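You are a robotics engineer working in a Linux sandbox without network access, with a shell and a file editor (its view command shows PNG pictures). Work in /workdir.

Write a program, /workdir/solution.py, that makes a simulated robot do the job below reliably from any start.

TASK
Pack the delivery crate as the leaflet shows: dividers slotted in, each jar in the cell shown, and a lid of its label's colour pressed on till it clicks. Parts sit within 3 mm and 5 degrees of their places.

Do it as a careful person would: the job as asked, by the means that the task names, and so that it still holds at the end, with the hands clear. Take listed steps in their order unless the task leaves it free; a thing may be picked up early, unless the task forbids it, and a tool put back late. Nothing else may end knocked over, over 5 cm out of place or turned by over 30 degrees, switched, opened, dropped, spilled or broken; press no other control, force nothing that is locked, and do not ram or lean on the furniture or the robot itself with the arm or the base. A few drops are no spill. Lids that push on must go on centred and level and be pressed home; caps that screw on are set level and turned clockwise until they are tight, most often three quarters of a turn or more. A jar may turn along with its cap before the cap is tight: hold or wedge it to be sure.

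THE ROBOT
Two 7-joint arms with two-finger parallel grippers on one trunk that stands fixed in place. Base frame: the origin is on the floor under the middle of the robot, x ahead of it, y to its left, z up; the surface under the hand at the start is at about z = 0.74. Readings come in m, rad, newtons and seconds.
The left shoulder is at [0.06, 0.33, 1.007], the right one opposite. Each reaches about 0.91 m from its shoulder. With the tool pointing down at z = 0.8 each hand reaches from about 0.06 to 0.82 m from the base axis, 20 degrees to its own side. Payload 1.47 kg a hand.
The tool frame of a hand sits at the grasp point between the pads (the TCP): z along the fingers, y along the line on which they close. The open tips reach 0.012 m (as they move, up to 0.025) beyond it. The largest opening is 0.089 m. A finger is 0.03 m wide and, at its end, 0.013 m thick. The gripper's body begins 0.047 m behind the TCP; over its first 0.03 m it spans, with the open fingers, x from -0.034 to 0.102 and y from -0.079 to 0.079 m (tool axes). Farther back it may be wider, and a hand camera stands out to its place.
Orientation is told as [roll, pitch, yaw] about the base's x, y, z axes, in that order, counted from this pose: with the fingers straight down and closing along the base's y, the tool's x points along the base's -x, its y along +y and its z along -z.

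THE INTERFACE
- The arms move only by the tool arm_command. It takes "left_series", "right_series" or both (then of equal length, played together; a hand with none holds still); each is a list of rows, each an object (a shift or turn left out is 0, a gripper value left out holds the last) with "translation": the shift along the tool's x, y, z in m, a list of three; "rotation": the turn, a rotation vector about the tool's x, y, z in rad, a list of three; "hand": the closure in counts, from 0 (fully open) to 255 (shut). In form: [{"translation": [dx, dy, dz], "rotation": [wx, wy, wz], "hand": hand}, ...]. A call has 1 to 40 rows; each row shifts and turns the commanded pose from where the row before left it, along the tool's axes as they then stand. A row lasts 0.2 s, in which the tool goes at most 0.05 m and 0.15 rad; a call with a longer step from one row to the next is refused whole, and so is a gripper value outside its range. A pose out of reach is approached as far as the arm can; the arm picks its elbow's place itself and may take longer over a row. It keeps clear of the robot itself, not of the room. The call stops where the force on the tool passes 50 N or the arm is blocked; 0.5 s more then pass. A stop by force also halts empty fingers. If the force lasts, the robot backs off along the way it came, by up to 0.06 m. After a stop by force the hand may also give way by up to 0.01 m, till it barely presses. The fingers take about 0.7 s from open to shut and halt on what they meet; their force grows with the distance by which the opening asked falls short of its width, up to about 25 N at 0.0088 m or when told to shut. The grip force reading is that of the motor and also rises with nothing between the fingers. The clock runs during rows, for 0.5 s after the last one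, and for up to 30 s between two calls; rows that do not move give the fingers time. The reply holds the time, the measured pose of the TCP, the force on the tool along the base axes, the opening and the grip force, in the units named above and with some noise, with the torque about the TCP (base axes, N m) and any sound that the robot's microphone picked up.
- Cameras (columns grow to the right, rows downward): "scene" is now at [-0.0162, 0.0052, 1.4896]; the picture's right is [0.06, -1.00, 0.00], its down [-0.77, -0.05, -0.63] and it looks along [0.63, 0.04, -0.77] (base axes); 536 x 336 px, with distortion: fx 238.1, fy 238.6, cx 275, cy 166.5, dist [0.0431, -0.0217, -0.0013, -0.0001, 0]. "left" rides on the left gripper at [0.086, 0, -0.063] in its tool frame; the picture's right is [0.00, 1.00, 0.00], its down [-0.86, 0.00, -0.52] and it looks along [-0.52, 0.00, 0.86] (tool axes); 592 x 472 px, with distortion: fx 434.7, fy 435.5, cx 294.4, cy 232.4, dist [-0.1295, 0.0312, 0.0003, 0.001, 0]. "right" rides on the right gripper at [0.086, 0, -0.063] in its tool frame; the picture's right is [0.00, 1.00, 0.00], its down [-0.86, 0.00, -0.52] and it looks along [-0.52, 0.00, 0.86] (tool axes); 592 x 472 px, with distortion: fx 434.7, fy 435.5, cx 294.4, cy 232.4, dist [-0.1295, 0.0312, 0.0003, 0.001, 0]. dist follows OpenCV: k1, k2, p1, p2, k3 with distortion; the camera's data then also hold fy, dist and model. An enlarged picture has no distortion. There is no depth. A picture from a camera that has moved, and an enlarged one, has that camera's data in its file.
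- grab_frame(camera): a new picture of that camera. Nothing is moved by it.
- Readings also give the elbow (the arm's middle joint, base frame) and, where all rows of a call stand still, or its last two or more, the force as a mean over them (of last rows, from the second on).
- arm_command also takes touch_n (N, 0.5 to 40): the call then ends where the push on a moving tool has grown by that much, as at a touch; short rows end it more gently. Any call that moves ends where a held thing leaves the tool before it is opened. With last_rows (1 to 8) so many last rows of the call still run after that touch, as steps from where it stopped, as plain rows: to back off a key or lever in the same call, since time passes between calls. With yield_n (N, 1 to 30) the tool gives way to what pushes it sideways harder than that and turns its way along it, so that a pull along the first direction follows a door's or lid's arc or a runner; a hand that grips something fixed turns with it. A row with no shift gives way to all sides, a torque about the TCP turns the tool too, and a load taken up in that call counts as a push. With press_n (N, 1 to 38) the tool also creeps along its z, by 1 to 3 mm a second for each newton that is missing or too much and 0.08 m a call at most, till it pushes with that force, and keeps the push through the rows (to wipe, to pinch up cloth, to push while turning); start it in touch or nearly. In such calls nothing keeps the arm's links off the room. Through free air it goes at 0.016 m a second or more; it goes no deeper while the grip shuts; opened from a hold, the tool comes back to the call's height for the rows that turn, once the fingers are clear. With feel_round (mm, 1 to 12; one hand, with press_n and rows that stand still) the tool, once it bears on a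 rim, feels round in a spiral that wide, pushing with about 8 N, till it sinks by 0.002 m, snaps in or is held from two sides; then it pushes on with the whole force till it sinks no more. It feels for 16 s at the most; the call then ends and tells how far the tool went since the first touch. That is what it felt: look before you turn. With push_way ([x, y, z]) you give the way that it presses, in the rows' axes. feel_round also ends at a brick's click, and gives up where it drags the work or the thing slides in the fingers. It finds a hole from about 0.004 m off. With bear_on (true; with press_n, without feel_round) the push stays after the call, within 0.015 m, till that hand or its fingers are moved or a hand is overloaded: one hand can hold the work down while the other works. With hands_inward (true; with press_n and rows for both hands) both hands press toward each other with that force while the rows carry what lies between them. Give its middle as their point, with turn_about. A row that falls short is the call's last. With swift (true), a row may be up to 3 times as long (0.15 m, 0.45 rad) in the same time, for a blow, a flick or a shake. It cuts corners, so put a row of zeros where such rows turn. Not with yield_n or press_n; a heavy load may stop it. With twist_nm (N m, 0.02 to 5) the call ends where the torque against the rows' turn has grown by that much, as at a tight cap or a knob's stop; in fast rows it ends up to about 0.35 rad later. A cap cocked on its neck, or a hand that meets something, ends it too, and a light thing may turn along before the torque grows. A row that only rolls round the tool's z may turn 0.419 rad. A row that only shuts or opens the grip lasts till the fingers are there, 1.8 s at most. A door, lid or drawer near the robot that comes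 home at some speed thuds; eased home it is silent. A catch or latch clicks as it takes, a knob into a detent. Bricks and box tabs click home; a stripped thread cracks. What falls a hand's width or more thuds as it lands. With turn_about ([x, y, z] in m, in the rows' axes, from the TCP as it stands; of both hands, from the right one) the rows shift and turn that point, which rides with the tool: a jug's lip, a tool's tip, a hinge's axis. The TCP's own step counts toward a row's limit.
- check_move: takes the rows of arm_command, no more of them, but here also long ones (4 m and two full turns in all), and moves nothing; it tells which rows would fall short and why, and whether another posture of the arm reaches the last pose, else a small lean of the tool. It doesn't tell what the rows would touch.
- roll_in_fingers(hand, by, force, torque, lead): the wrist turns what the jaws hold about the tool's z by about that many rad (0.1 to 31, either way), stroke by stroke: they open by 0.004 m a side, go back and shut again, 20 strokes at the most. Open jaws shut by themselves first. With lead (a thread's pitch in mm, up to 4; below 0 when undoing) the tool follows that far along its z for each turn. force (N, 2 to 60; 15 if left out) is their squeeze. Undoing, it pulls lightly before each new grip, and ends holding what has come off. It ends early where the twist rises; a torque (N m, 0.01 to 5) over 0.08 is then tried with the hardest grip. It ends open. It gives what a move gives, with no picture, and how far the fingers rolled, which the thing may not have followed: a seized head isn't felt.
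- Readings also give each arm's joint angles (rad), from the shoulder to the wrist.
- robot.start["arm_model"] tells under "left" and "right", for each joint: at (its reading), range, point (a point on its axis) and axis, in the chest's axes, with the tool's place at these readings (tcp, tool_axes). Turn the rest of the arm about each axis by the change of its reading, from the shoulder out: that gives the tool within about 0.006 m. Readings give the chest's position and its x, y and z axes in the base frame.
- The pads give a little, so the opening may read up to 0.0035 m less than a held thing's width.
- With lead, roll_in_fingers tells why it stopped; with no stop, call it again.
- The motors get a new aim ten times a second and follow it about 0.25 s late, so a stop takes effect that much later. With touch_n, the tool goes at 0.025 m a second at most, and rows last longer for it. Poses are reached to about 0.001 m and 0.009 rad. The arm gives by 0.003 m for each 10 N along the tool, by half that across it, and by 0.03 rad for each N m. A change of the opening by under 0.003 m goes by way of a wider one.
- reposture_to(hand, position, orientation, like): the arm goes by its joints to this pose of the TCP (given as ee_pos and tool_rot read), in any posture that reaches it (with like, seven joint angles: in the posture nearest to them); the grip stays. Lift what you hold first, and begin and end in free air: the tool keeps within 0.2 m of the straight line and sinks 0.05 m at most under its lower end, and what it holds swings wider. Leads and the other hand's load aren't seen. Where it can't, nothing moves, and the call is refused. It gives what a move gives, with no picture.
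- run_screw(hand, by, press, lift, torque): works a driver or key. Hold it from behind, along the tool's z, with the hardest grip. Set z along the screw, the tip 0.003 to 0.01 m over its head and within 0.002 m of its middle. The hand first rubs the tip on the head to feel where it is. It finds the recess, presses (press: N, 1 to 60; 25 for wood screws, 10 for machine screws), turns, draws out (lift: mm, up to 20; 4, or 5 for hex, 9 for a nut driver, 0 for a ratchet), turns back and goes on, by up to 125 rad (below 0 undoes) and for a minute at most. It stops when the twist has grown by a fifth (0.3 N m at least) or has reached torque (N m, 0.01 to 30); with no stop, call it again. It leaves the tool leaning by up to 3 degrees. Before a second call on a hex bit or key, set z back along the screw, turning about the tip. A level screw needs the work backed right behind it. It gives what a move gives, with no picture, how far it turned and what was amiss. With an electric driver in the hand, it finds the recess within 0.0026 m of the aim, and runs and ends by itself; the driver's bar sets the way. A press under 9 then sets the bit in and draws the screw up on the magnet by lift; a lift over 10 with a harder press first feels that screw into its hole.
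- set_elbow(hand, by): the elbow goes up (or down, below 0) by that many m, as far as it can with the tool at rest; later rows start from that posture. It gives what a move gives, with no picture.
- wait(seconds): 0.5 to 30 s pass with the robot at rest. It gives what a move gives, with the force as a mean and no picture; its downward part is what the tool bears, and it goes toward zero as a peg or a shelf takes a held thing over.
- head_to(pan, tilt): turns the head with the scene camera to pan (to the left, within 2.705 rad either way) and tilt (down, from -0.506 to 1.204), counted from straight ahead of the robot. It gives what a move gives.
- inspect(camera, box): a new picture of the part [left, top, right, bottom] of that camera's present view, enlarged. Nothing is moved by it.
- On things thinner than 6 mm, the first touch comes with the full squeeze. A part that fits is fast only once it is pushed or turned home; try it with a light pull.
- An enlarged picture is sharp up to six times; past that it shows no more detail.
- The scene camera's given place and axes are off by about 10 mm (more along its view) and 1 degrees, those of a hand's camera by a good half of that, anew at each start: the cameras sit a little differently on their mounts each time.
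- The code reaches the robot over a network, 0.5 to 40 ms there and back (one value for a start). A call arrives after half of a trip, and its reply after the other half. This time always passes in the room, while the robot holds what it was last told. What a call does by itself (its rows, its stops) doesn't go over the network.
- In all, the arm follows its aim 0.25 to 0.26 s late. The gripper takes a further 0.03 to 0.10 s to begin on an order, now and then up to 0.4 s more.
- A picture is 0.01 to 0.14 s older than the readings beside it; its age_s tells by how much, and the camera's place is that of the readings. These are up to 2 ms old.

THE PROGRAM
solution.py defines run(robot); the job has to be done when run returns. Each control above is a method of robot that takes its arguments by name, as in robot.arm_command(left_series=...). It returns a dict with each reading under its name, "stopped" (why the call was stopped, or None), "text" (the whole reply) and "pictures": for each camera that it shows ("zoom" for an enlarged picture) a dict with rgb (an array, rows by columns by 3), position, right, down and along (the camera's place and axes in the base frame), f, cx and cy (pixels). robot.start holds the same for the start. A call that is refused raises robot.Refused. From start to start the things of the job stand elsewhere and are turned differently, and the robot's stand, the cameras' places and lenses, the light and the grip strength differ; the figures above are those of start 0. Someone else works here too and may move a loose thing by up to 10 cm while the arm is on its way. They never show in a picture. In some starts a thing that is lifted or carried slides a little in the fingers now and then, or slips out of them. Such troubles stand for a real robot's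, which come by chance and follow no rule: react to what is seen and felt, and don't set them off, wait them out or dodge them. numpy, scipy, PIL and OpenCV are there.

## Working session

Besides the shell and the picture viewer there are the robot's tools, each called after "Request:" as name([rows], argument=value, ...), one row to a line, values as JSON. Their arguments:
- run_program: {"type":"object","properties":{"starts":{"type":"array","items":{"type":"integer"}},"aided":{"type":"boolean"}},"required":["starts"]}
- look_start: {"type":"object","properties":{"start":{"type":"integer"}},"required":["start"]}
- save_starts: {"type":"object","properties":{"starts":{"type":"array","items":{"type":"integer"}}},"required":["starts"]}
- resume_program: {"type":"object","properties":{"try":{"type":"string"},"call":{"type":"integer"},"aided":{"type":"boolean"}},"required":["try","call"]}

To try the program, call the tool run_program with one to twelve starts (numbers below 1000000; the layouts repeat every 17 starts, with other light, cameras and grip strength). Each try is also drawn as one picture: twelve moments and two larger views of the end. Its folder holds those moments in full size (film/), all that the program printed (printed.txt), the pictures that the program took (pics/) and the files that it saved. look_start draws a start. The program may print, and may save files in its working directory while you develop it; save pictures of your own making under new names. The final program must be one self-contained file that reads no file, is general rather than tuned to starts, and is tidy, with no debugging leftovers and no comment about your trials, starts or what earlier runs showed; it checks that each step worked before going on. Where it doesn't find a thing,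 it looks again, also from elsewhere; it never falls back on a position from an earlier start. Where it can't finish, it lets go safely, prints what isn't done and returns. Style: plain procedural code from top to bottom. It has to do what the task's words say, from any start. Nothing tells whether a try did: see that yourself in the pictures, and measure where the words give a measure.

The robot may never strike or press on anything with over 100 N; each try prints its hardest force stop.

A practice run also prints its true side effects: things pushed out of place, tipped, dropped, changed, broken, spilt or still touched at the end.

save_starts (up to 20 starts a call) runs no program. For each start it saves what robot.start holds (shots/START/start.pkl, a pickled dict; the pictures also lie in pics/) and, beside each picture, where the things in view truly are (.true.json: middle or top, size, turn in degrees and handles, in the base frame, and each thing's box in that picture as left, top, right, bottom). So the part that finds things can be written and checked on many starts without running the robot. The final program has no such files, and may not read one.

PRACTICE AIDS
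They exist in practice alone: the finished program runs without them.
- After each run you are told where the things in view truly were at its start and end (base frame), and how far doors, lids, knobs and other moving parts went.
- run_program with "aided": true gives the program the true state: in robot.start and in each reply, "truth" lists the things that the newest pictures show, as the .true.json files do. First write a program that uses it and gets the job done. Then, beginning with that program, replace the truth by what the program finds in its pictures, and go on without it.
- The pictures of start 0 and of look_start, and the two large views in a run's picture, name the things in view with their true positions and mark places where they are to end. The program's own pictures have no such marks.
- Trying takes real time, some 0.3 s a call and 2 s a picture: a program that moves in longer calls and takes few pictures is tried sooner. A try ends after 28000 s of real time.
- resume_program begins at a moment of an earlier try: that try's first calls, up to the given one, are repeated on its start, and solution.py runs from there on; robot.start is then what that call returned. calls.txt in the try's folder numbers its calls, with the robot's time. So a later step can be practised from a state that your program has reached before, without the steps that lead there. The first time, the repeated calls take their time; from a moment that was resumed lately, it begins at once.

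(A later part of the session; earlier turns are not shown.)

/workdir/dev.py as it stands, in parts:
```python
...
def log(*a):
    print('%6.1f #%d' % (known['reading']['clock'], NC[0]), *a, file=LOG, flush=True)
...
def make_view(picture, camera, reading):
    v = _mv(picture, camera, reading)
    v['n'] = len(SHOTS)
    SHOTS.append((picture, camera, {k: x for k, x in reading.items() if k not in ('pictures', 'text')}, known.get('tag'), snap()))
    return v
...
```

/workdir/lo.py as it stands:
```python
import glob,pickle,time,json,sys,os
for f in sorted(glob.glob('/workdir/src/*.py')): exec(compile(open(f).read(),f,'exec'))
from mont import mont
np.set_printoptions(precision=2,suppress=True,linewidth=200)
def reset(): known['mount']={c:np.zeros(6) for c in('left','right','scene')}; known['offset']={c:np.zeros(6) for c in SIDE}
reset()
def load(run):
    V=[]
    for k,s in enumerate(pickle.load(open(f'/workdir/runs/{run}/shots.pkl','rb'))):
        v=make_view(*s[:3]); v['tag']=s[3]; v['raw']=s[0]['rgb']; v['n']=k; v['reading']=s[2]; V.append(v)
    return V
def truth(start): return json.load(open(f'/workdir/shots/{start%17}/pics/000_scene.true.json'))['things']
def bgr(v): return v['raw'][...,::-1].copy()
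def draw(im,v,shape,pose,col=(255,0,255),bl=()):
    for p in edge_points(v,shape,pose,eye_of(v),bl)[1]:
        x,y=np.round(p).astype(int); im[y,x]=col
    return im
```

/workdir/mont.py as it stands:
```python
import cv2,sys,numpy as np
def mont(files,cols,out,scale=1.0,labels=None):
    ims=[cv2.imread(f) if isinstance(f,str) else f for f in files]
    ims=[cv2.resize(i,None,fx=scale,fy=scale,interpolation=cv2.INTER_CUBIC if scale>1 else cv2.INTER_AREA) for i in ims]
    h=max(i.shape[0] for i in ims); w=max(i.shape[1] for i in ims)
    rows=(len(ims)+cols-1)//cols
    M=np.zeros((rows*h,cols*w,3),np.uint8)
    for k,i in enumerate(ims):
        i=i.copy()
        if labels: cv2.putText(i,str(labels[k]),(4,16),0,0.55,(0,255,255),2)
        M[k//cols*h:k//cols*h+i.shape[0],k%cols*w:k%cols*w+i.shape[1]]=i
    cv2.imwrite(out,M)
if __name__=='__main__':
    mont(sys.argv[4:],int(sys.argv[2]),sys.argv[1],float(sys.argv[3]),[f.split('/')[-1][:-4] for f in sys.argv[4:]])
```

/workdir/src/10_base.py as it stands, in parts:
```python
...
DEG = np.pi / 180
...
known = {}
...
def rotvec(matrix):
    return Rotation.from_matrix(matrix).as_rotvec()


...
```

Request:
run_program(starts=[5,8,16], aided=true)

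```text
start 5: the program ran to its end; ended at 158 s after 114 calls; force stops 0; side effects: cr long is still touched; picture: runs/009_start5/film.png
truly, at the start (base frame, m): delivery crate middle [0.467, 0.04, 0.759], turned -88.0 degrees; long divider middle [0.587, 0.051, 0.767], turned -87.0 degrees; short divider middle [0.623, 0.053, 0.767], turned -87.0 degrees; short divider middle [0.659, 0.055, 0.767], turned -87.0 degrees; short divider middle [0.695, 0.057, 0.767], turned -87.0 degrees; yellow label jar middle [0.82, 0.325, 0.779], turned -124.0 degrees; red label jar middle [0.521, 0.364, 0.783], turned -99.0 degrees; green label jar middle [0.77, 0.139, 0.779], turned 91.0 degrees; blue label jar middle [0.643, 0.347, 0.783], turned 88.0 degrees; green label jar middle [0.457, 0.462, 0.783], turned -66.0 degrees; yellow label jar middle [0.593, 0.451, 0.783], turned -176.0 degrees; blue label jar middle [0.55, 0.26, 0.783], turned 74.0 degrees; red label jar middle [0.685, 0.564, 0.779], turned -26.0 degrees; yellow jar lid middle [0.429, -0.191, 0.751], turned -67.0 degrees; red jar lid middle [0.759, -0.116, 0.747], turned -30.0 degrees; green jar lid middle [0.494, -0.453, 0.747], turned -137.0 degrees
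truly, at the end (base frame, m): delivery crate middle [0.467, 0.04, 0.759], turned -88.0 degrees; long divider middle [0.467, 0.041, 0.802], turned -88.0 degrees; short divider middle [0.623, 0.053, 0.767], turned -87.0 degrees; short divider middle [0.659, 0.055, 0.767], turned -87.0 degrees; short divider middle [0.695, 0.057, 0.767], turned -87.0 degrees; yellow label jar middle [0.82, 0.325, 0.779], turned -124.0 degrees; red label jar middle [0.521, 0.364, 0.783], turned -99.0 degrees; blue label jar middle [0.643, 0.347, 0.783], turned 88.0 degrees; green label jar middle [0.457, 0.462, 0.783], turned -66.0 degrees; yellow label jar middle [0.593, 0.451, 0.783], turned -176.0 degrees; blue label jar middle [0.55, 0.26, 0.783], turned 74.0 degrees; red label jar middle [0.685, 0.564, 0.779], turned -26.0 degrees; yellow jar lid middle [0.429, -0.191, 0.751], turned -67.0 degrees; red jar lid middle [0.759, -0.116, 0.747], turned -30.0 degrees; green jar lid middle [0.494, -0.453, 0.747], turned -137.0 degrees; blue jar lid middle [0.52, -0.238, 0.751], turned 85.0 degrees
it did not go into its slots

start 8: the program ran to its end; ended at 347 s after 235 calls; force stops 0; side effects: cr short2 is still touched; picture: runs/009_start8/film.png
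truly, at the start (base frame, m): delivery crate middle [0.47, 0.0, 0.759], turned -90.0 degrees; long divider middle [0.593, 0.008, 0.767], turned -87.0 degrees; short divider middle [0.629, 0.01, 0.767], turned -87.0 degrees; short divider middle [0.665, 0.012, 0.767], turned -87.0 degrees; short divider middle [0.701, 0.014, 0.767], turned -87.0 degrees; yellow label jar middle [0.756, 0.161, 0.779], turned 174.0 degrees; red label jar middle [0.598, 0.541, 0.779], turned 146.0 degrees; green label jar middle [0.528, 0.31, 0.783], turned -77.0 degrees; blue label jar middle [0.66, 0.147, 0.779], turned -84.0 degrees; green label jar middle [0.452, 0.227, 0.783], turned -24.0 degrees; yellow label jar middle [0.682, 0.309, 0.783], turned 39.0 degrees; blue label jar middle [0.55, 0.231, 0.783], turned -115.0 degrees; red label jar middle [0.423, 0.343, 0.783], turned 72.0 degrees; yellow jar lid middle [0.606, -0.512, 0.747], turned -161.0 degrees; red jar lid middle [0.626, -0.222, 0.751], turned -10.0 degrees; green jar lid middle [0.555, -0.222, 0.751], turned -93.0 degrees
truly, at the end (base frame, m): delivery crate middle [0.47, 0.0, 0.759], turned -90.0 degrees; long divider middle [0.47, 0.0, 0.769], turned -90.0 degrees; short divider middle [0.471, 0.069, 0.769], turned 0.0 degrees; short divider middle [0.47, -0.001, 0.769], turned 0.0 degrees; short divider middle [0.47, -0.071, 0.809], turned 0.0 degrees; yellow label jar middle [0.756, 0.161, 0.779], turned 174.0 degrees; green label jar middle [0.528, 0.31, 0.783], turned -77.0 degrees; blue label jar middle [0.66, 0.147, 0.779], turned -84.0 degrees; green label jar middle [0.452, 0.227, 0.783], turned -24.0 degrees; yellow label jar middle [0.682, 0.309, 0.783], turned 39.0 degrees; blue label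 jar middle [0.55, 0.231, 0.783], turned -115.0 degrees; red label jar middle [0.423, 0.343, 0.783], turned 72.0 degrees; yellow jar lid middle [0.606, -0.512, 0.747], turned -161.0 degrees; red jar lid middle [0.626, -0.222, 0.751], turned -10.0 degrees; green jar lid middle [0.555, -0.222, 0.751], turned -93.0 degrees; blue jar lid middle [0.463, -0.495, 0.747], turned -113.0 degrees
it did not go into its slots

start 16: the program ran to its end; ended at 505 s after 341 calls; force stops 0; side effects: none; picture: runs/009_start16/film.png
truly, at the start (base frame, m): delivery crate middle [0.453, -0.001, 0.759], turned -87.0 degrees; long divider middle [0.596, 0.0, 0.767], turned -90.0 degrees; short divider middle [0.632, 0.0, 0.767], turned -90.0 degrees; short divider middle [0.668, 0.0, 0.767], turned -90.0 degrees; short divider middle [0.704, 0.0, 0.767], turned -90.0 degrees; yellow label jar middle [0.638, 0.349, 0.783], turned 73.0 degrees; red label jar middle [0.412, 0.334, 0.783], turned -83.0 degrees; green label jar middle [0.646, 0.265, 0.783], turned -62.0 degrees; blue label jar middle [0.446, 0.255, 0.783], turned -112.0 degrees; green label jar middle [0.493, 0.362, 0.783], turned 172.0 degrees; yellow label jar middle [0.673, 0.15, 0.779], turned 140.0 degrees; blue label jar middle [0.559, 0.276, 0.783], turned -15.0 degrees; red label jar middle [0.609, 0.425, 0.783], turned -84.0 degrees; yellow jar lid middle [0.545, -0.311, 0.751], turned -93.0 degrees; red jar lid middle [0.755, -0.221, 0.747], turned -96.0 degrees; green jar lid middle [0.55, -0.231, 0.751], turned -90.0 degrees
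truly, at the end (base frame, m): delivery crate middle [0.453, -0.001, 0.759], turned -88.0 degrees; long divider middle [0.453, -0.001, 0.769], turned -88.0 degrees; short divider middle [0.45, 0.069, 0.769], turned -178.0 degrees; short divider middle [0.453, -0.001, 0.769], turned -178.0 degrees; short divider middle [0.457, -0.07, 0.769], turned -178.0 degrees; yellow label jar middle [0.483, 0.105, 0.787], turned 101.0 degrees; red label jar middle [0.487, 0.035, 0.787], turned -80.0 degrees; green label jar middle [0.646, 0.265, 0.783], turned -62.0 degrees; blue label jar middle [0.493, -0.105, 0.787], turned -114.0 degrees; green label jar middle [0.489, -0.034, 0.787], turned 169.0 degrees; yellow label jar middle [0.673, 0.15, 0.779], turned 140.0 degrees; blue label jar middle [0.559, 0.276, 0.783], turned -15.0 degrees; red label jar middle [0.609, 0.425, 0.783], turned -84.0 degrees; yellow jar lid middle [0.545, -0.311, 0.751], turned -93.0 degrees; red jar lid middle [0.755, -0.221, 0.747], turned -96.0 degrees; green jar lid middle [0.55, -0.231, 0.751], turned -90.0 degrees
the fingers met something
```

```bash
cd /workdir && cat > lg.sh <<'E'
#!/bin/sh
sed -E 's/stop=stopped in row [0-9]+ \([a-z]+ hand\): //; s/the force on the tool changed by as much as was asked.*tool got/TOUCH/; s/ +/ /g; s/np.float64//g' runs/$1/log.txt
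E
chmod +x lg.sh; ./lg.sh 009_start5 | head -26 | cut -c1-170; echo; ./lg.sh 009_start8 | grep -v -E "down|shut|rest" | cut -c1-130 | head -70
```

```text
 65.8 #46 cal [466.71 41.26 739.9 0. 0. -88. ] [0.98 0.96 0.95 0.93 0.92 0.59 0.94 0.93 0.98 0.92 0.96] ['yellow', 'red', 'green', 'blue', 'green', 'yellow', 'blue', 'red
 65.8 #46 rack [586.92 51.32 745.97 -0.01 -0.04 -86.63] 0.9752604166666666
 65.8 #46 grasp long None left [586.91 51.34 786.97] lean 0 yaw 93 room 9.0
 86.6 #49 standing long [-0.07 -0.39 0.06 0.01 0.01 -0. ] [0.79]
 94.3 #54 down [-0.05 0.01 0.71 0.05 -0.03 -0.04] stop=None F=[0.3, -0.7, 1.0] T=[0.0, 0.0, 0.0] w=22.5 g=0 
 95.8 #56 shut [-0.14 -0.05 0.67 0.04 -0.04 -0.04] stop=None F=[-0.35, 0.12, 0.24] T=[-0.01, -0.03, 0.03] w=6.2 g=27 
 101.6 #61 held [-0.03 0.25 0.36 -0.02 -0.32 0.13] [0.79 0.74]
 101.6 #61 crate [ 0.06 -0.36 0. 0. -0. -0.01] [0.86 0.98]
 103.3 #64 held [-0.03 -0.02 0.41 -0.05 -0.17 0.13] [0.81 0.84]
 103.3 #64 crate [-0.13 0.11 0. 0. 0. -0.02] [0.74 0.99]
 106.7 #68 try 0.0 0 [ 0.09 -0.58 32.87 0.11 -0.01 -0.19]
 108.4 #69 -> [-0.01 -0.08 28.17 0.11 -0.01 -0.19] stop=stopped ng as the tool got F=[-0.8, 0.5, -0.4] T=[0.01, 0.05, 0.0] w=6.2 g=27 
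 109.5 #70 rest [-0.11 0.02 28.07 -0.29 -0.02 -0.14] stop=None F=[-0.44, -0.04, -0.08] T=[0.0, 0.02, 0.07] w=6.2 g=28 [ 0.03 -1. 0.01]
 113.3 #75 try 0.0 0 [-0.11 0.12 32.37 0.11 -0.01 0.32]
 115.1 #76 -> [-0.31 0.12 28.47 -0.29 -0.02 -0.08] stop=stopped g as the tool got F=[0.1, 0.5, -0.7] T=[0.02, -0.01, 0.02] w=6.2 g=27 
 116.2 #77 rest [-0.31 0.02 28.47 -0.41 -0.02 -0.08] stop=None F=[-0.11, -0.18, -0.56] T=[0.01, 0.01, 0.03] w=6.2 g=27 [ 0.03 -1. 0.01]
 120.0 #82 try 0.0 0.0006 [-0.21 0.04 32.67 -0.29 -0.08 0.32]
 122.6 #83 -> [-0.41 -0.06 24.07 -0.4 -0.19 0.32] stop=stopped as the tool got F=[1.5, -0.9, -0.1] T=[0.0, -0.05, -0.04] w=6.2 g=28 
 123.7 #84 rest [-0.41 -0.06 24.07 -0.4 -0.19 0.32] stop=None F=[1.24, -0.39, -0.35] T=[-0.04, -0.04, -0.03] w=6.2 g=27 [ 0.03 -1. 0.01]
 125.6 #86 try 0.0 -0.0006 [-0.31 -0.2 32.27 0.11 -0.01 -0.08]
 127.6 #87 -> [-0.31 0.4 27.47 -0.12 -0.01 0.03] stop=stopped as the tool got F=[-0.5, 0.2, -1.6] T=[-0.03, -0.01, 0.02] w=6.2 g=28 
 128.7 #88 rest [-0.31 0.3 27.67 -0.12 -0.01 0.03] stop=None F=[-0.33, -0.05, -0.57] T=[0.01, 0.0, 0.06] w=6.2 g=27 [ 0.03 -1. 0.01]
 130.4 #90 try 0.0 0 [-0.01 0.42 32.57 -0.01 -0.01 0.03]
 132.4 #91 -> [-0.01 0.02 26.97 -0.12 -0.01 0.03] stop=stopped as the tool got F=[-0.7, 1.1, -0.9] T=[-0.02, 0.01, 0.03] w=6.2 g=28 
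 133.5 #92 rest [ 0.09 0.02 27.07 -0.12 -0.01 0.03] stop=None F=[-0.24, 0.09, -0.49] T=[-0.04, 0.03, 0.06] w=6.2 g=27 [ 0.03 -1. 0.01]
 135.1 #94 try 0.0 0.0012 [ 0.19 -0.14 32.27 -0.01 -0.01 0.03]

 69.0 #48 cal [469.67 0.54 739.94 -0. -0. -90.04] [0.99 0.96 0.99 0.99 0.89 0.86 0.9 0.97 0.99 0.95 0.99] ['yellow', 'red', 'green
 69.0 #48 rack [593.14 8.02 745.94 -0.03 -0.06 -86.81] 0.9738219895287958
 69.0 #48 grasp long None left [593.12 8.06 786.94] lean 0 yaw 93 room 9.0
 89.6 #51 standing long [-0.23 -0.02 0.06 0. 0.12 0.06] [0.96]
 105.0 #63 held [ 0.03 -0.01 0.08 -0.05 -0.02 0.06] [0.74 0.91]
 105.0 #63 crate [-0.01 -0.4 0. 0. -0. -0.04] [0.92 0.98]
 106.7 #66 held [-0.31 -0.01 0.05 -0.03 -0.2 0.11] [0.8 0.9]
 106.7 #66 crate [ 0.06 0.06 -0. 0. -0. 0.01] [0.75 0.99]
 107.9 #67 try 0.0 0 [-0.23 -0.05 32.92 -0.12 -0.05 -0.01]
 109.7 #68 -> [ 0.47 -0.05 27.72 -0.12 -0.05 -0.01] stop=stopped as the tool got F=[-0.3, 0.5, -0.6] T=[0.02, 0.01, -0.03] w=5.8 g
 114.8 #74 try 0.0 0 [ 0.07 -0.15 32.92 0.4 -0.05 -0.01]
 117.2 #75 -> [-0.43 -0.05 25.82 0.4 -0.05 -0.01] stop=stopped as the tool got F=[-0.1, 0.1, -0.2] T=[0.04, -0.04, -0.02] w=5.8 g=
 120.0 #78 try 0.0 0.0006 [ 0.17 0.25 32.82 -0.12 -0.05 -0.07]
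 128.7 #82 -> [-0.53 -0.35 0.42 -0.01 -0.05 -0.01] stop=stopped ong as the tool got F=[-0.9, 0.5, 0.8] T=[0.08, 0.0, 0.02] w=5.8 g
 134.3 #87 crate [-0.56 0.05 -0. -0. -0. -0.09] [0.91 0.99]
 134.3 #87 standing long [-0.16 -0.18 -0.02 0. -0.15 -0.07] [0.95 0.93]
 134.3 #87 grasp short None left [627.23 43.01 788.92] lean 0 yaw 93 room 9.0
 137.8 #90 standing short [-0.21 -0.1 -0. -0. 0. 0.27] [0.98]
 152.6 #102 held [ 0.72 -0.14 0.39 0.02 -0.25 -0.03] [0.89 1. ]
 152.6 #102 crate [ 0.02 0. 0. 0. -0. -0.03] [0.77 0.99]
 156.5 #105 held [ 0.04 -0.07 -2.84 0.01 -0.6 0. ] [0.79]
 156.5 #105 crate [ 0.07 0.06 -0. -0. -0. -0.04] [0.87 0.98]
 157.5 #106 try 0.0 0 [ 0.33 0.11 44.92 -0.1 0.26 -0.16]
 170.2 #112 -> [ 0.83 -0.19 -1.58 0.01 0.09 -0.16] stop=stopped g as the tool got F=[0.0, -0.2, 0.0] T=[-0.01, 0.02, 0.01] w=5.9 g
 175.8 #117 crate [ 0.32 -0.01 -0. -0. -0. -0.08] [0.92 0.98]
 175.8 #117 standing short [ 0.64 -0.19 -0.03 0.01 -0. -0.03] [0.88 0.89]
 175.8 #117 grasp short None left [663.18 45.01 788.93] lean 0 yaw 93 room 9.0
 180.6 #120 standing short [-0.31 0.16 -0. 0. -0.04 0.29] [0.99]
 196.2 #132 held [-0.08 -0.03 0.36 0.01 0.1 -0. ] [0.85 1. ]
 196.2 #132 crate [-0.24 -0.03 0. 0. -0. 0.03] [0.83 0.99]
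 200.2 #135 held [-0.01 -0.12 0.83 0.01 -0.36 -0.03] [0.95]
 200.2 #135 crate [ 0.19 0.03 -0. 0. -0. 0.02] [0.86 0.99]
 201.2 #136 try 0.0 0 [ 0.17 -0.44 44.55 -0.19 -0.2 0.04]
 213.8 #142 -> [ 0.67 -0.54 1.55 -0.08 -0.09 0.04] stop=stopped ong as the tool got F=[-0.7, 0.0, 1.3] T=[0.0, 0.03, 0.02] w=5.9 g
 219.3 #147 crate [-0.01 -0.01 -0. 0. -0. -0. ] [0.95 0.99]
 219.3 #147 standing short [ 0.8 -0.56 -0.05 -0.02 -0. -0.01] [0.91 0.92]
 219.3 #147 grasp short None left [699. 49.19 790.15] lean 5 yaw 93 room 34.7
 224.3 #150 standing short [-0.43 -0.08 -0.01 -0. 0. 0.27] [0.91]
 240.1 #162 held [ 1.6 -0.17 1.58 0.02 -1.33 -0.01] [0.75 0.78]
 240.1 #162 crate [-0.08 -0.02 -0. 0. -0. -0.01] [0.84 0.99]
 245.3 #166 held [ 0. 0.13 0.2 -0.01 -0.27 -0.02] [0.97]
 245.3 #166 crate [ 0.02 0. -0. 0. -0. 0.05] [0.91 0.97]
 246.3 #167 try 0.0 0 [ 0.33 0.23 44.47 -0.01 0.25 0.11]
 251.7 #170 -> [ 0.23 0.23 27.57 -0.01 0.25 0.11] stop=stopped as the tool got F=[-0.6, -0.2, -0.5] T=[-0.01, 0.02, 0.02] w=6.0 g=
 255.1 #173 try 0.0 0 [-0.17 -0.37 44.67 -0.02 -0.15 0.11]
 263.9 #177 -> [ 0.13 -0.37 16.37 -0.02 -0.15 0.11] stop=stopped s the tool got F=[-0.5, -0.4, -0.1] T=[-0.01, 0.04, -0.05] w=6.0 
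 270.1 #183 try 0.0 0.0006 [-0.47 -0.17 44.37 -0.01 0.36 0.11]
 275.6 #186 -> [ 0.13 0.03 28.57 -0.01 0.36 0.11] stop=stopped as the tool got F=[-0.6, -0.1, -0.8] T=[0.01, 0.0, -0.03] w=6.0 g=2
 278.8 #189 try 0.0 -0.0006 [-0.17 0.03 45.47 -0.02 -0.15 0.11]
 285.3 #192 -> [-0.57 -0.17 22.67 -0.02 -0.15 -0.01] stop=stopped g as the tool got F=[0.3, -0.5, 0.1] T=[-0.02, 0.0, -0.03] w=6.0
 288.9 #195 try 0.0 0 [-0.27 -0.07 43.87 -0.02 -0.15 0.11]
 294.0 #198 -> [ 0.13 0.73 29.37 -0.02 -0.15 0.11] stop=stopped g as the tool got F=[-0.6, 0.9, 1.2] T=[-0.03, 0.01, 0.01] w=6.0 g
 297.2 #201 try 0.0 0.0012 [-0.17 -0.27 44.37 -0.02 -0.15 0.11]
 302.3 #204 -> [ 0.33 0.13 30.27 -0.02 -0.15 -0.01] stop=stopped ng as the tool got F=[0.1, 0.4, -0.8] T=[0.01, 0.0, -0.02] w=6.0 
 305.6 #207 try 0.0 -0.0012 [-0.17 -0.17 44.47 -0.02 -0.15 0.11]
 310.6 #210 -> [-1.47 0.23 30.67 -0.02 -0.15 0.11] stop=stopped g as the tool got F=[0.2, -0.6, 0.5] T=[-0.03, -0.02, 0.0] w=6.0 g
 313.8 #213 try 0.0 0.0006 [ 0.03 -0.17 44.67 -0.02 -0.15 0.11]
 318.7 #216 -> [-1.17 -0.57 30.47 -0.02 -0.15 -0.01] stop=stopped ng as the tool got F=[0.5, -0.3, -0.4] T=[0.01, 0.02, 0.0] w=6.0
 324.1 #222 try 0.0 -0.0006 [ 0.43 0.33 44.37 -0.01 0.36 0.11]
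 329.4 #225 -> [ 0.53 -0.17 28.77 -0.01 0.36 0.11] stop=stopped as the tool got F=[-0.5, -0.2, -0.2] T=[0.01, 0.02, 0.02] w=6.0 g=
 332.6 #228 try 0.0 0 [ 0.43 -0.07 44.27 -0.02 -0.15 0.11]
 342.9 #233 -> [ 0.53 -0.47 6.57 -0.02 -0.44 0.22] stop=stopped ng as the tool got F=[0.0, 0.5, 0.8] T=[0.01, -0.01, 0.01] w=6.0 g
 346.6 #235 TROUBLE it did not go into its slots None [0.4345, -0.0704, 0.8348] [0.3009, -0.5187, 1.0514]
```

```bash
cd /workdir && ./lg.sh 009_start16 | grep -v -E "rest|standing (long|short)" | sed -E 's/ along as the tool got//' | cut -c1-140 | tail -78
```

```text
 212.8 #138 -> [ 0.45 0.01 -0.6 0.11 0.04 0.17] stop=stopped g as the tool got F=[-0.6, -0.7, 1.4] T=[-0.01, 0.02, 0.0] w=5.8 g=27 
 218.5 #143 crate [ 0.1 0.01 -0. -0. -0. 0.01] [0.84 0.99]
 218.5 #143 grasp short None right [704.07 -38.2 791.22] lean 10 yaw -90 room 59.3
 232.2 #151 down [ 0.19 -0.84 0.1 0.12 0.13 0. ] stop=None F=[0.4, 0.1, 0.2] T=[0.03, -0.01, 0.03] w=22.7 g=0 
 234.0 #153 shut [ 0.19 -0.8 0.02 0.12 0.12 0. ] stop=None F=[-0.26, 0.05, 0.19] T=[-0.03, 0.01, -0.02] w=6.0 g=27 
 240.5 #158 held [ 0.44 0.08 0.24 0.02 0.25 -0.02] [0.6 0.95]
 240.5 #158 crate [-0.17 0.02 0. -0. -0. 0.01] [0.91 0.98]
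 244.4 #161 held [-1.29 0.08 1.41 -0.01 0.62 -0.01] [0.85]
 244.4 #161 crate [-0.02 -0.15 -0. -0. -0. -0.02] [0.91 0.98]
 245.6 #162 try 0.0 0 [ 0.14 -0.04 44.63 -0.16 0.04 -0.14]
 250.7 #165 -> [-0.46 0.36 29.33 -0.15 -0.13 -0.14] stop=stopped g as the tool got F=[0.9, -0.3, -0.4] T=[0.01, 0.0, -0.03] w=6.0 g=28 
 254.0 #168 try 0.0 0 [-0.06 -0.14 44.23 -0.16 -0.02 -0.14]
 261.3 #172 -> [ 0.14 0.16 22.83 -0.26 -0.14 -0.04] stop=stopped g as the tool got F=[1.3, -0.2, 0.1] T=[0.04, -0.02, 0.01] w=6.0 g=27 
 265.0 #175 try 0.0 0.0006 [-0.28 0.36 45.03 -0.16 -0.02 -0.14]
 270.9 #178 -> [ 0.02 0.36 25.33 -0.15 -0.08 -0.14] stop=stopped g as the tool got F=[1.2, -0.4, -0.4] T=[0.03, 0.01, 0.01] w=6.0 g=27 
 274.3 #181 try 0.0 -0.0006 [-0.23 0.16 45.13 -0.16 -0.02 -0.14]
 280.3 #184 -> [ 0.67 0.26 26.83 -0.21 -0.02 -0.15] stop=stopped as the tool got F=[-0.1, -0.4, -0.1] T=[-0.01, 0.01, 0.03] w=6.0 g=27 
 283.8 #187 try 0.0 0 [-0.06 -0.34 44.63 -0.15 -0.08 -0.14]
 289.1 #190 -> [ 0.14 0.26 29.73 -0.16 -0.02 -0.14] stop=stopped g as the tool got F=[0.2, 0.0, -0.7] T=[0.01, 0.03, -0.02] w=6.0 g=27 
 292.4 #193 try 0.0 0.0012 [-0.21 0.06 44.13 -0.16 0.04 -0.14]
 298.4 #196 -> [ 0.19 0.36 25.73 -0.16 0.04 -0.02] stop=stopped ng as the tool got F=[0.5, 0.2, -0.8] T=[0.03, 0.03, 0.03] w=6.0 g=27 
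 304.2 #202 try 0.0 -0.0012 [-0.5 -0.34 44.53 0.36 -0.05 -0.11]
 309.3 #205 -> [-0.3 -0.14 29.93 0.36 -0.05 -0.05] stop=stopped long as the tool got F=[0.1, 0.2, -0.5] T=[0.03, 0.0, 0.0] w=6.0 g=27 
 312.6 #208 try 0.0 0.0006 [ 0.22 0.36 44.23 -0.16 0.04 -0.14]
 318.6 #211 -> [-0.18 -0.04 24.83 -0.16 0.04 -0.14] stop=stopped ong as the tool got F=[0.3, 0.2, 0.1] T=[0.01, 0.02, 0.03] w=6.0 g=27 
 322.0 #214 try 0.0 -0.0006 [ 0.17 -0.14 44.73 -0.1 -0.02 -0.13]
 327.7 #217 -> [ 0.07 -0.04 26.13 -0.1 -0.02 -0.13] stop=stopped as the tool got F=[0.7, -1.5, -0.5] T=[0.01, -0.01, 0.01] w=6.0 g=27 
 331.2 #220 try 0.0 0 [-0.06 0.26 44.03 -0.1 -0.02 -0.13]
 343.5 #226 -> [ 1.14 0.46 1.63 -0.02 -0.47 -0.12] stop=stopped as the tool got F=[-0.3, -0.2, 1.6] T=[0.02, -0.15, -0.02] w=6.0 g=27 
 349.1 #231 crate [-0.19 -0.22 -0. -0. -0. -0.09] [0.9 0.98]
 349.1 #231 grasp jar yellow left [638. 349. 812.1] lean 0 yaw 135 room 19.8
 357.5 #235 standing jar [-1.28 -1.68 -0.49 0. 0. -0. ] [0.2]
 365.6 #240 down [-0.25 -0.05 -0.51 0.11 -0.04 -0.04] stop=None F=[0.3, -0.3, -0.3] T=[-0.01, 0.04, 0.01] w=64.1 g=0 
 367.2 #242 shut [ 0.04 0.38 -0.2 0.1 -0.04 -0.03] stop=None F=[0.1, 0.03, 1.31] T=[-0.02, 0.06, -0.03] w=51.5 g=28 
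 370.0 #243 place room 0.007410841681733688
 373.9 #247 held [-0.71 0.08 1.1 -0.02 1.23 0. ] [0.73]
 373.9 #247 crate [-0.05 0.22 -0. -0. -0. -0.06] [0.63 0.97]
 381.1 #251 down [-0.08 -0.2 -1.13 -0.28 -0.27 -0.13] as the tool got F=[-0.7, -0.4, 0.3] T=[-0.02, 0.0, -0.02] w=51.5 g=28 
 381.1 #252 held [ 0.58 0.02 0.3 -0.01 -0.47 -0. ] [0.66]
 385.1 #256 crate [ 0.07 -0.01 -0. -0. -0. 0. ] [0.81 0.96]
 385.1 #256 standing jar [ 0.8 0.41 0.66 0. -0. -0. ] [0.49]
 385.1 #256 grasp jar red left [412. 334. 812.1] lean 0 yaw 135 room 12.4
 389.4 #259 standing jar [-0.06 -0.79 0.32 -0. -0. 0. ] [0.3]
 397.4 #264 down [-0.27 0.21 -0.42 0.14 0. -0.04] stop=None F=[0.7, -0.9, 0.3] T=[-0.02, -0.01, -0.01] w=64.4 g=0 
 398.8 #266 shut [-0.09 0.32 -0.19 0.14 0.02 -0.04] stop=None F=[-0.01, -0.18, 0.12] T=[0.0, 0.0, 0.02] w=51.6 g=28 
 401.5 #267 place room 0.007226587118349465
 406.3 #271 held [-0.72 0.22 1.12 -0.03 0.81 0. ] [0.67]
 406.3 #271 crate [-0.19 0. -0. 0. -0. 0.07] [0.84 0.95]
 413.9 #275 down [ 0.36 -0.29 -0.26 -0.07 -0.25 0.16] s the tool got F=[-0.1, -0.5, 0.4] T=[-0.01, -0.05, 0.01] w=51.6 g=27 
 413.9 #276 held [-0.32 -0.1 1.72 0.02 -1.1 0. ] [0.54]
 417.9 #280 crate [ 0.06 -0.06 -0. 0. -0. -0.02] [0.88 0.92]
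 417.9 #280 standing jar [-2.52 -1.19 -0.02 0. 0. -0. ] [0.11]
 417.9 #280 grasp jar green left [493. 362. 812.1] lean 0 yaw 135 room 26.6
 422.7 #283 standing jar [ 0.24 -0.54 0.97 -0. -0. 0. ] [0.44]
 430.6 #288 down [-0.05 -0.4 -0.21 0.11 0.28 0.19] stop=None F=[-0.1, 0.3, -0.2] T=[0.0, 0.01, 0.0] w=64.4 g=0 
 432.0 #290 shut [-0.01 0.11 -0.14 0.06 -0.25 -0.2 ] stop=None F=[-0.17, -0.03, 0.19] T=[0.0, 0.03, 0.01] w=51.5 g=28 
 434.7 #291 place room 0.007234034984573954
 439.2 #295 held [-0.94 0.21 0.39 -0.03 0.78 0. ] [0.64]
 439.2 #295 crate [-0.06 -0.03 -0. 0. -0. 0.03] [0.9 0.92]
 446.1 #299 down [-0.04 0.05 -0.18 -0.11 -0.28 0.19] as the tool got F=[-0.7, 0.2, -0.2] T=[-0.02, -0.03, 0.0] w=51.5 g=28 
 446.1 #300 held [ 1.02 -0.03 0.64 0.01 -1.13 0. ] [0.38]
 450.1 #304 crate [ 0.12 0.03 -0. 0. -0. -0.02] [0.94 0.91]
 450.1 #304 standing jar [-5.77 7.51 0.2 -0. -0. -0. ] [0.13]
 450.1 #304 grasp jar blue left [446. 255. 812.1] lean 0 yaw 135 room 31.7
 454.9 #307 standing jar [-0.45 0.53 -0.91 0. 0. -0. ] [0.33]
 462.8 #312 down [ 0.39 -0.23 0.01 0.06 -0.1 -0.1 ] stop=None F=[0.8, -0.7, 0.1] T=[-0.01, 0.0, -0.02] w=64.6 g=0 
 464.4 #314 shut [ 0.35 -0.31 0.2 0.06 -0.1 -0.11] stop=None F=[-0.16, -0.17, 0.07] T=[0.0, 0.0, 0.0] w=51.9 g=28 
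 467.2 #315 place room 0.007592566010651298
 472.3 #319 held [-0.52 0.14 0.89 -0.02 0.82 0. ] [0.66]
 472.3 #319 crate [-0.19 0.03 -0. 0. -0. 0.01] [0.95 0.9 ]
 479.6 #323 down [ 0.26 -0.2 -1.6 -0.08 -0.08 0.13] s the tool got F=[0.0, -0.7, -0.7] T=[-0.04, -0.01, 0.01] w=51.9 g=29 
 479.6 #324 held [ 2.57 0.12 -2.86 -0.01 0.01 0. ] [0.33]
 483.6 #328 crate [ 0.16 0.02 -0. 0. -0. 0. ] [0.89 0.87]
 483.6 #328 standing jar [ 1.32 -1.27 -0.03 0. -0. -0. ] [0.16]
 483.6 #328 grasp lid yellow right [ 435.79 -337.52 764.69] lean 0 yaw -135 room 45.0
 492.1 #332 standing lid [-2.42 0.98 0.48 0. -0. -0. ] [0.83]
 498.3 #336 down [ 0.47 0.41 8.19 -0.04 0.14 0.11] TOUCH F=[1.0, -0.9, -1.1] T=[-0.04, 0.01, 0.01] w=65.5 g=0 
 498.3 #336 TROUBLE the fingers met something stopped in row 10 (right hand): TOUCH [0.3039, 0.5204, 1.0532] [0.434, -0.3352, 0.7734]
```

```bash
cd /workdir && python3 - <<'E'
s=open('lo.py').read()
s=s.replace("v['reading']=s[2]; V.append(v)","v['reading']=s[2]; v['snap']=s[4] if len(s)>4 else None; V.append(v)")
s+='''
def restore(v):
    known.update(pickle.loads(v['snap'])); known['reading']=v['reading']
def log(*a): print(*a)
def six(p): return np.r_[p[:3, 3] * 1e3, rotvec(p[:3, :3]) / DEG]
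def diff(a, b): return np.r_[(a[:3, 3] - b[:3, 3]) * 1e3, rotvec(a[:3, :3] @ b[:3, :3].T) / DEG]
'''
s=s.replace("        v=make_view(*s[:3]);","        if len(s)>4: known.update(pickle.loads(s[4]))\n        v=make_view(*s[:3]);")
open('lo.py','w').write(s)
E
python3 - <<'E'
from lo import *
V=load('009_start8'); W=[v for v in V if v['tag']=='faceon' and v['camera']=='scene'][2:]
V=load('009_start16'); n=[v['n'] for v in V if v['tag']=='hover']; print(n)
W+=V[n[4]:n[5]]+[V[n[6]-2]]+V[n[8]:n[8]+1]+[V[-3]]
W=[w for w in W if not(w['tag']=='over' and w['camera']=='scene')]
mont([bgr(v) for v in W],4,'tmp/a.png',0.8,[str(v['n'])+v['tag'] for v in W])
E
```

```text
[21, 29, 37, 45, 53, 60, 67, 74, 81]
```

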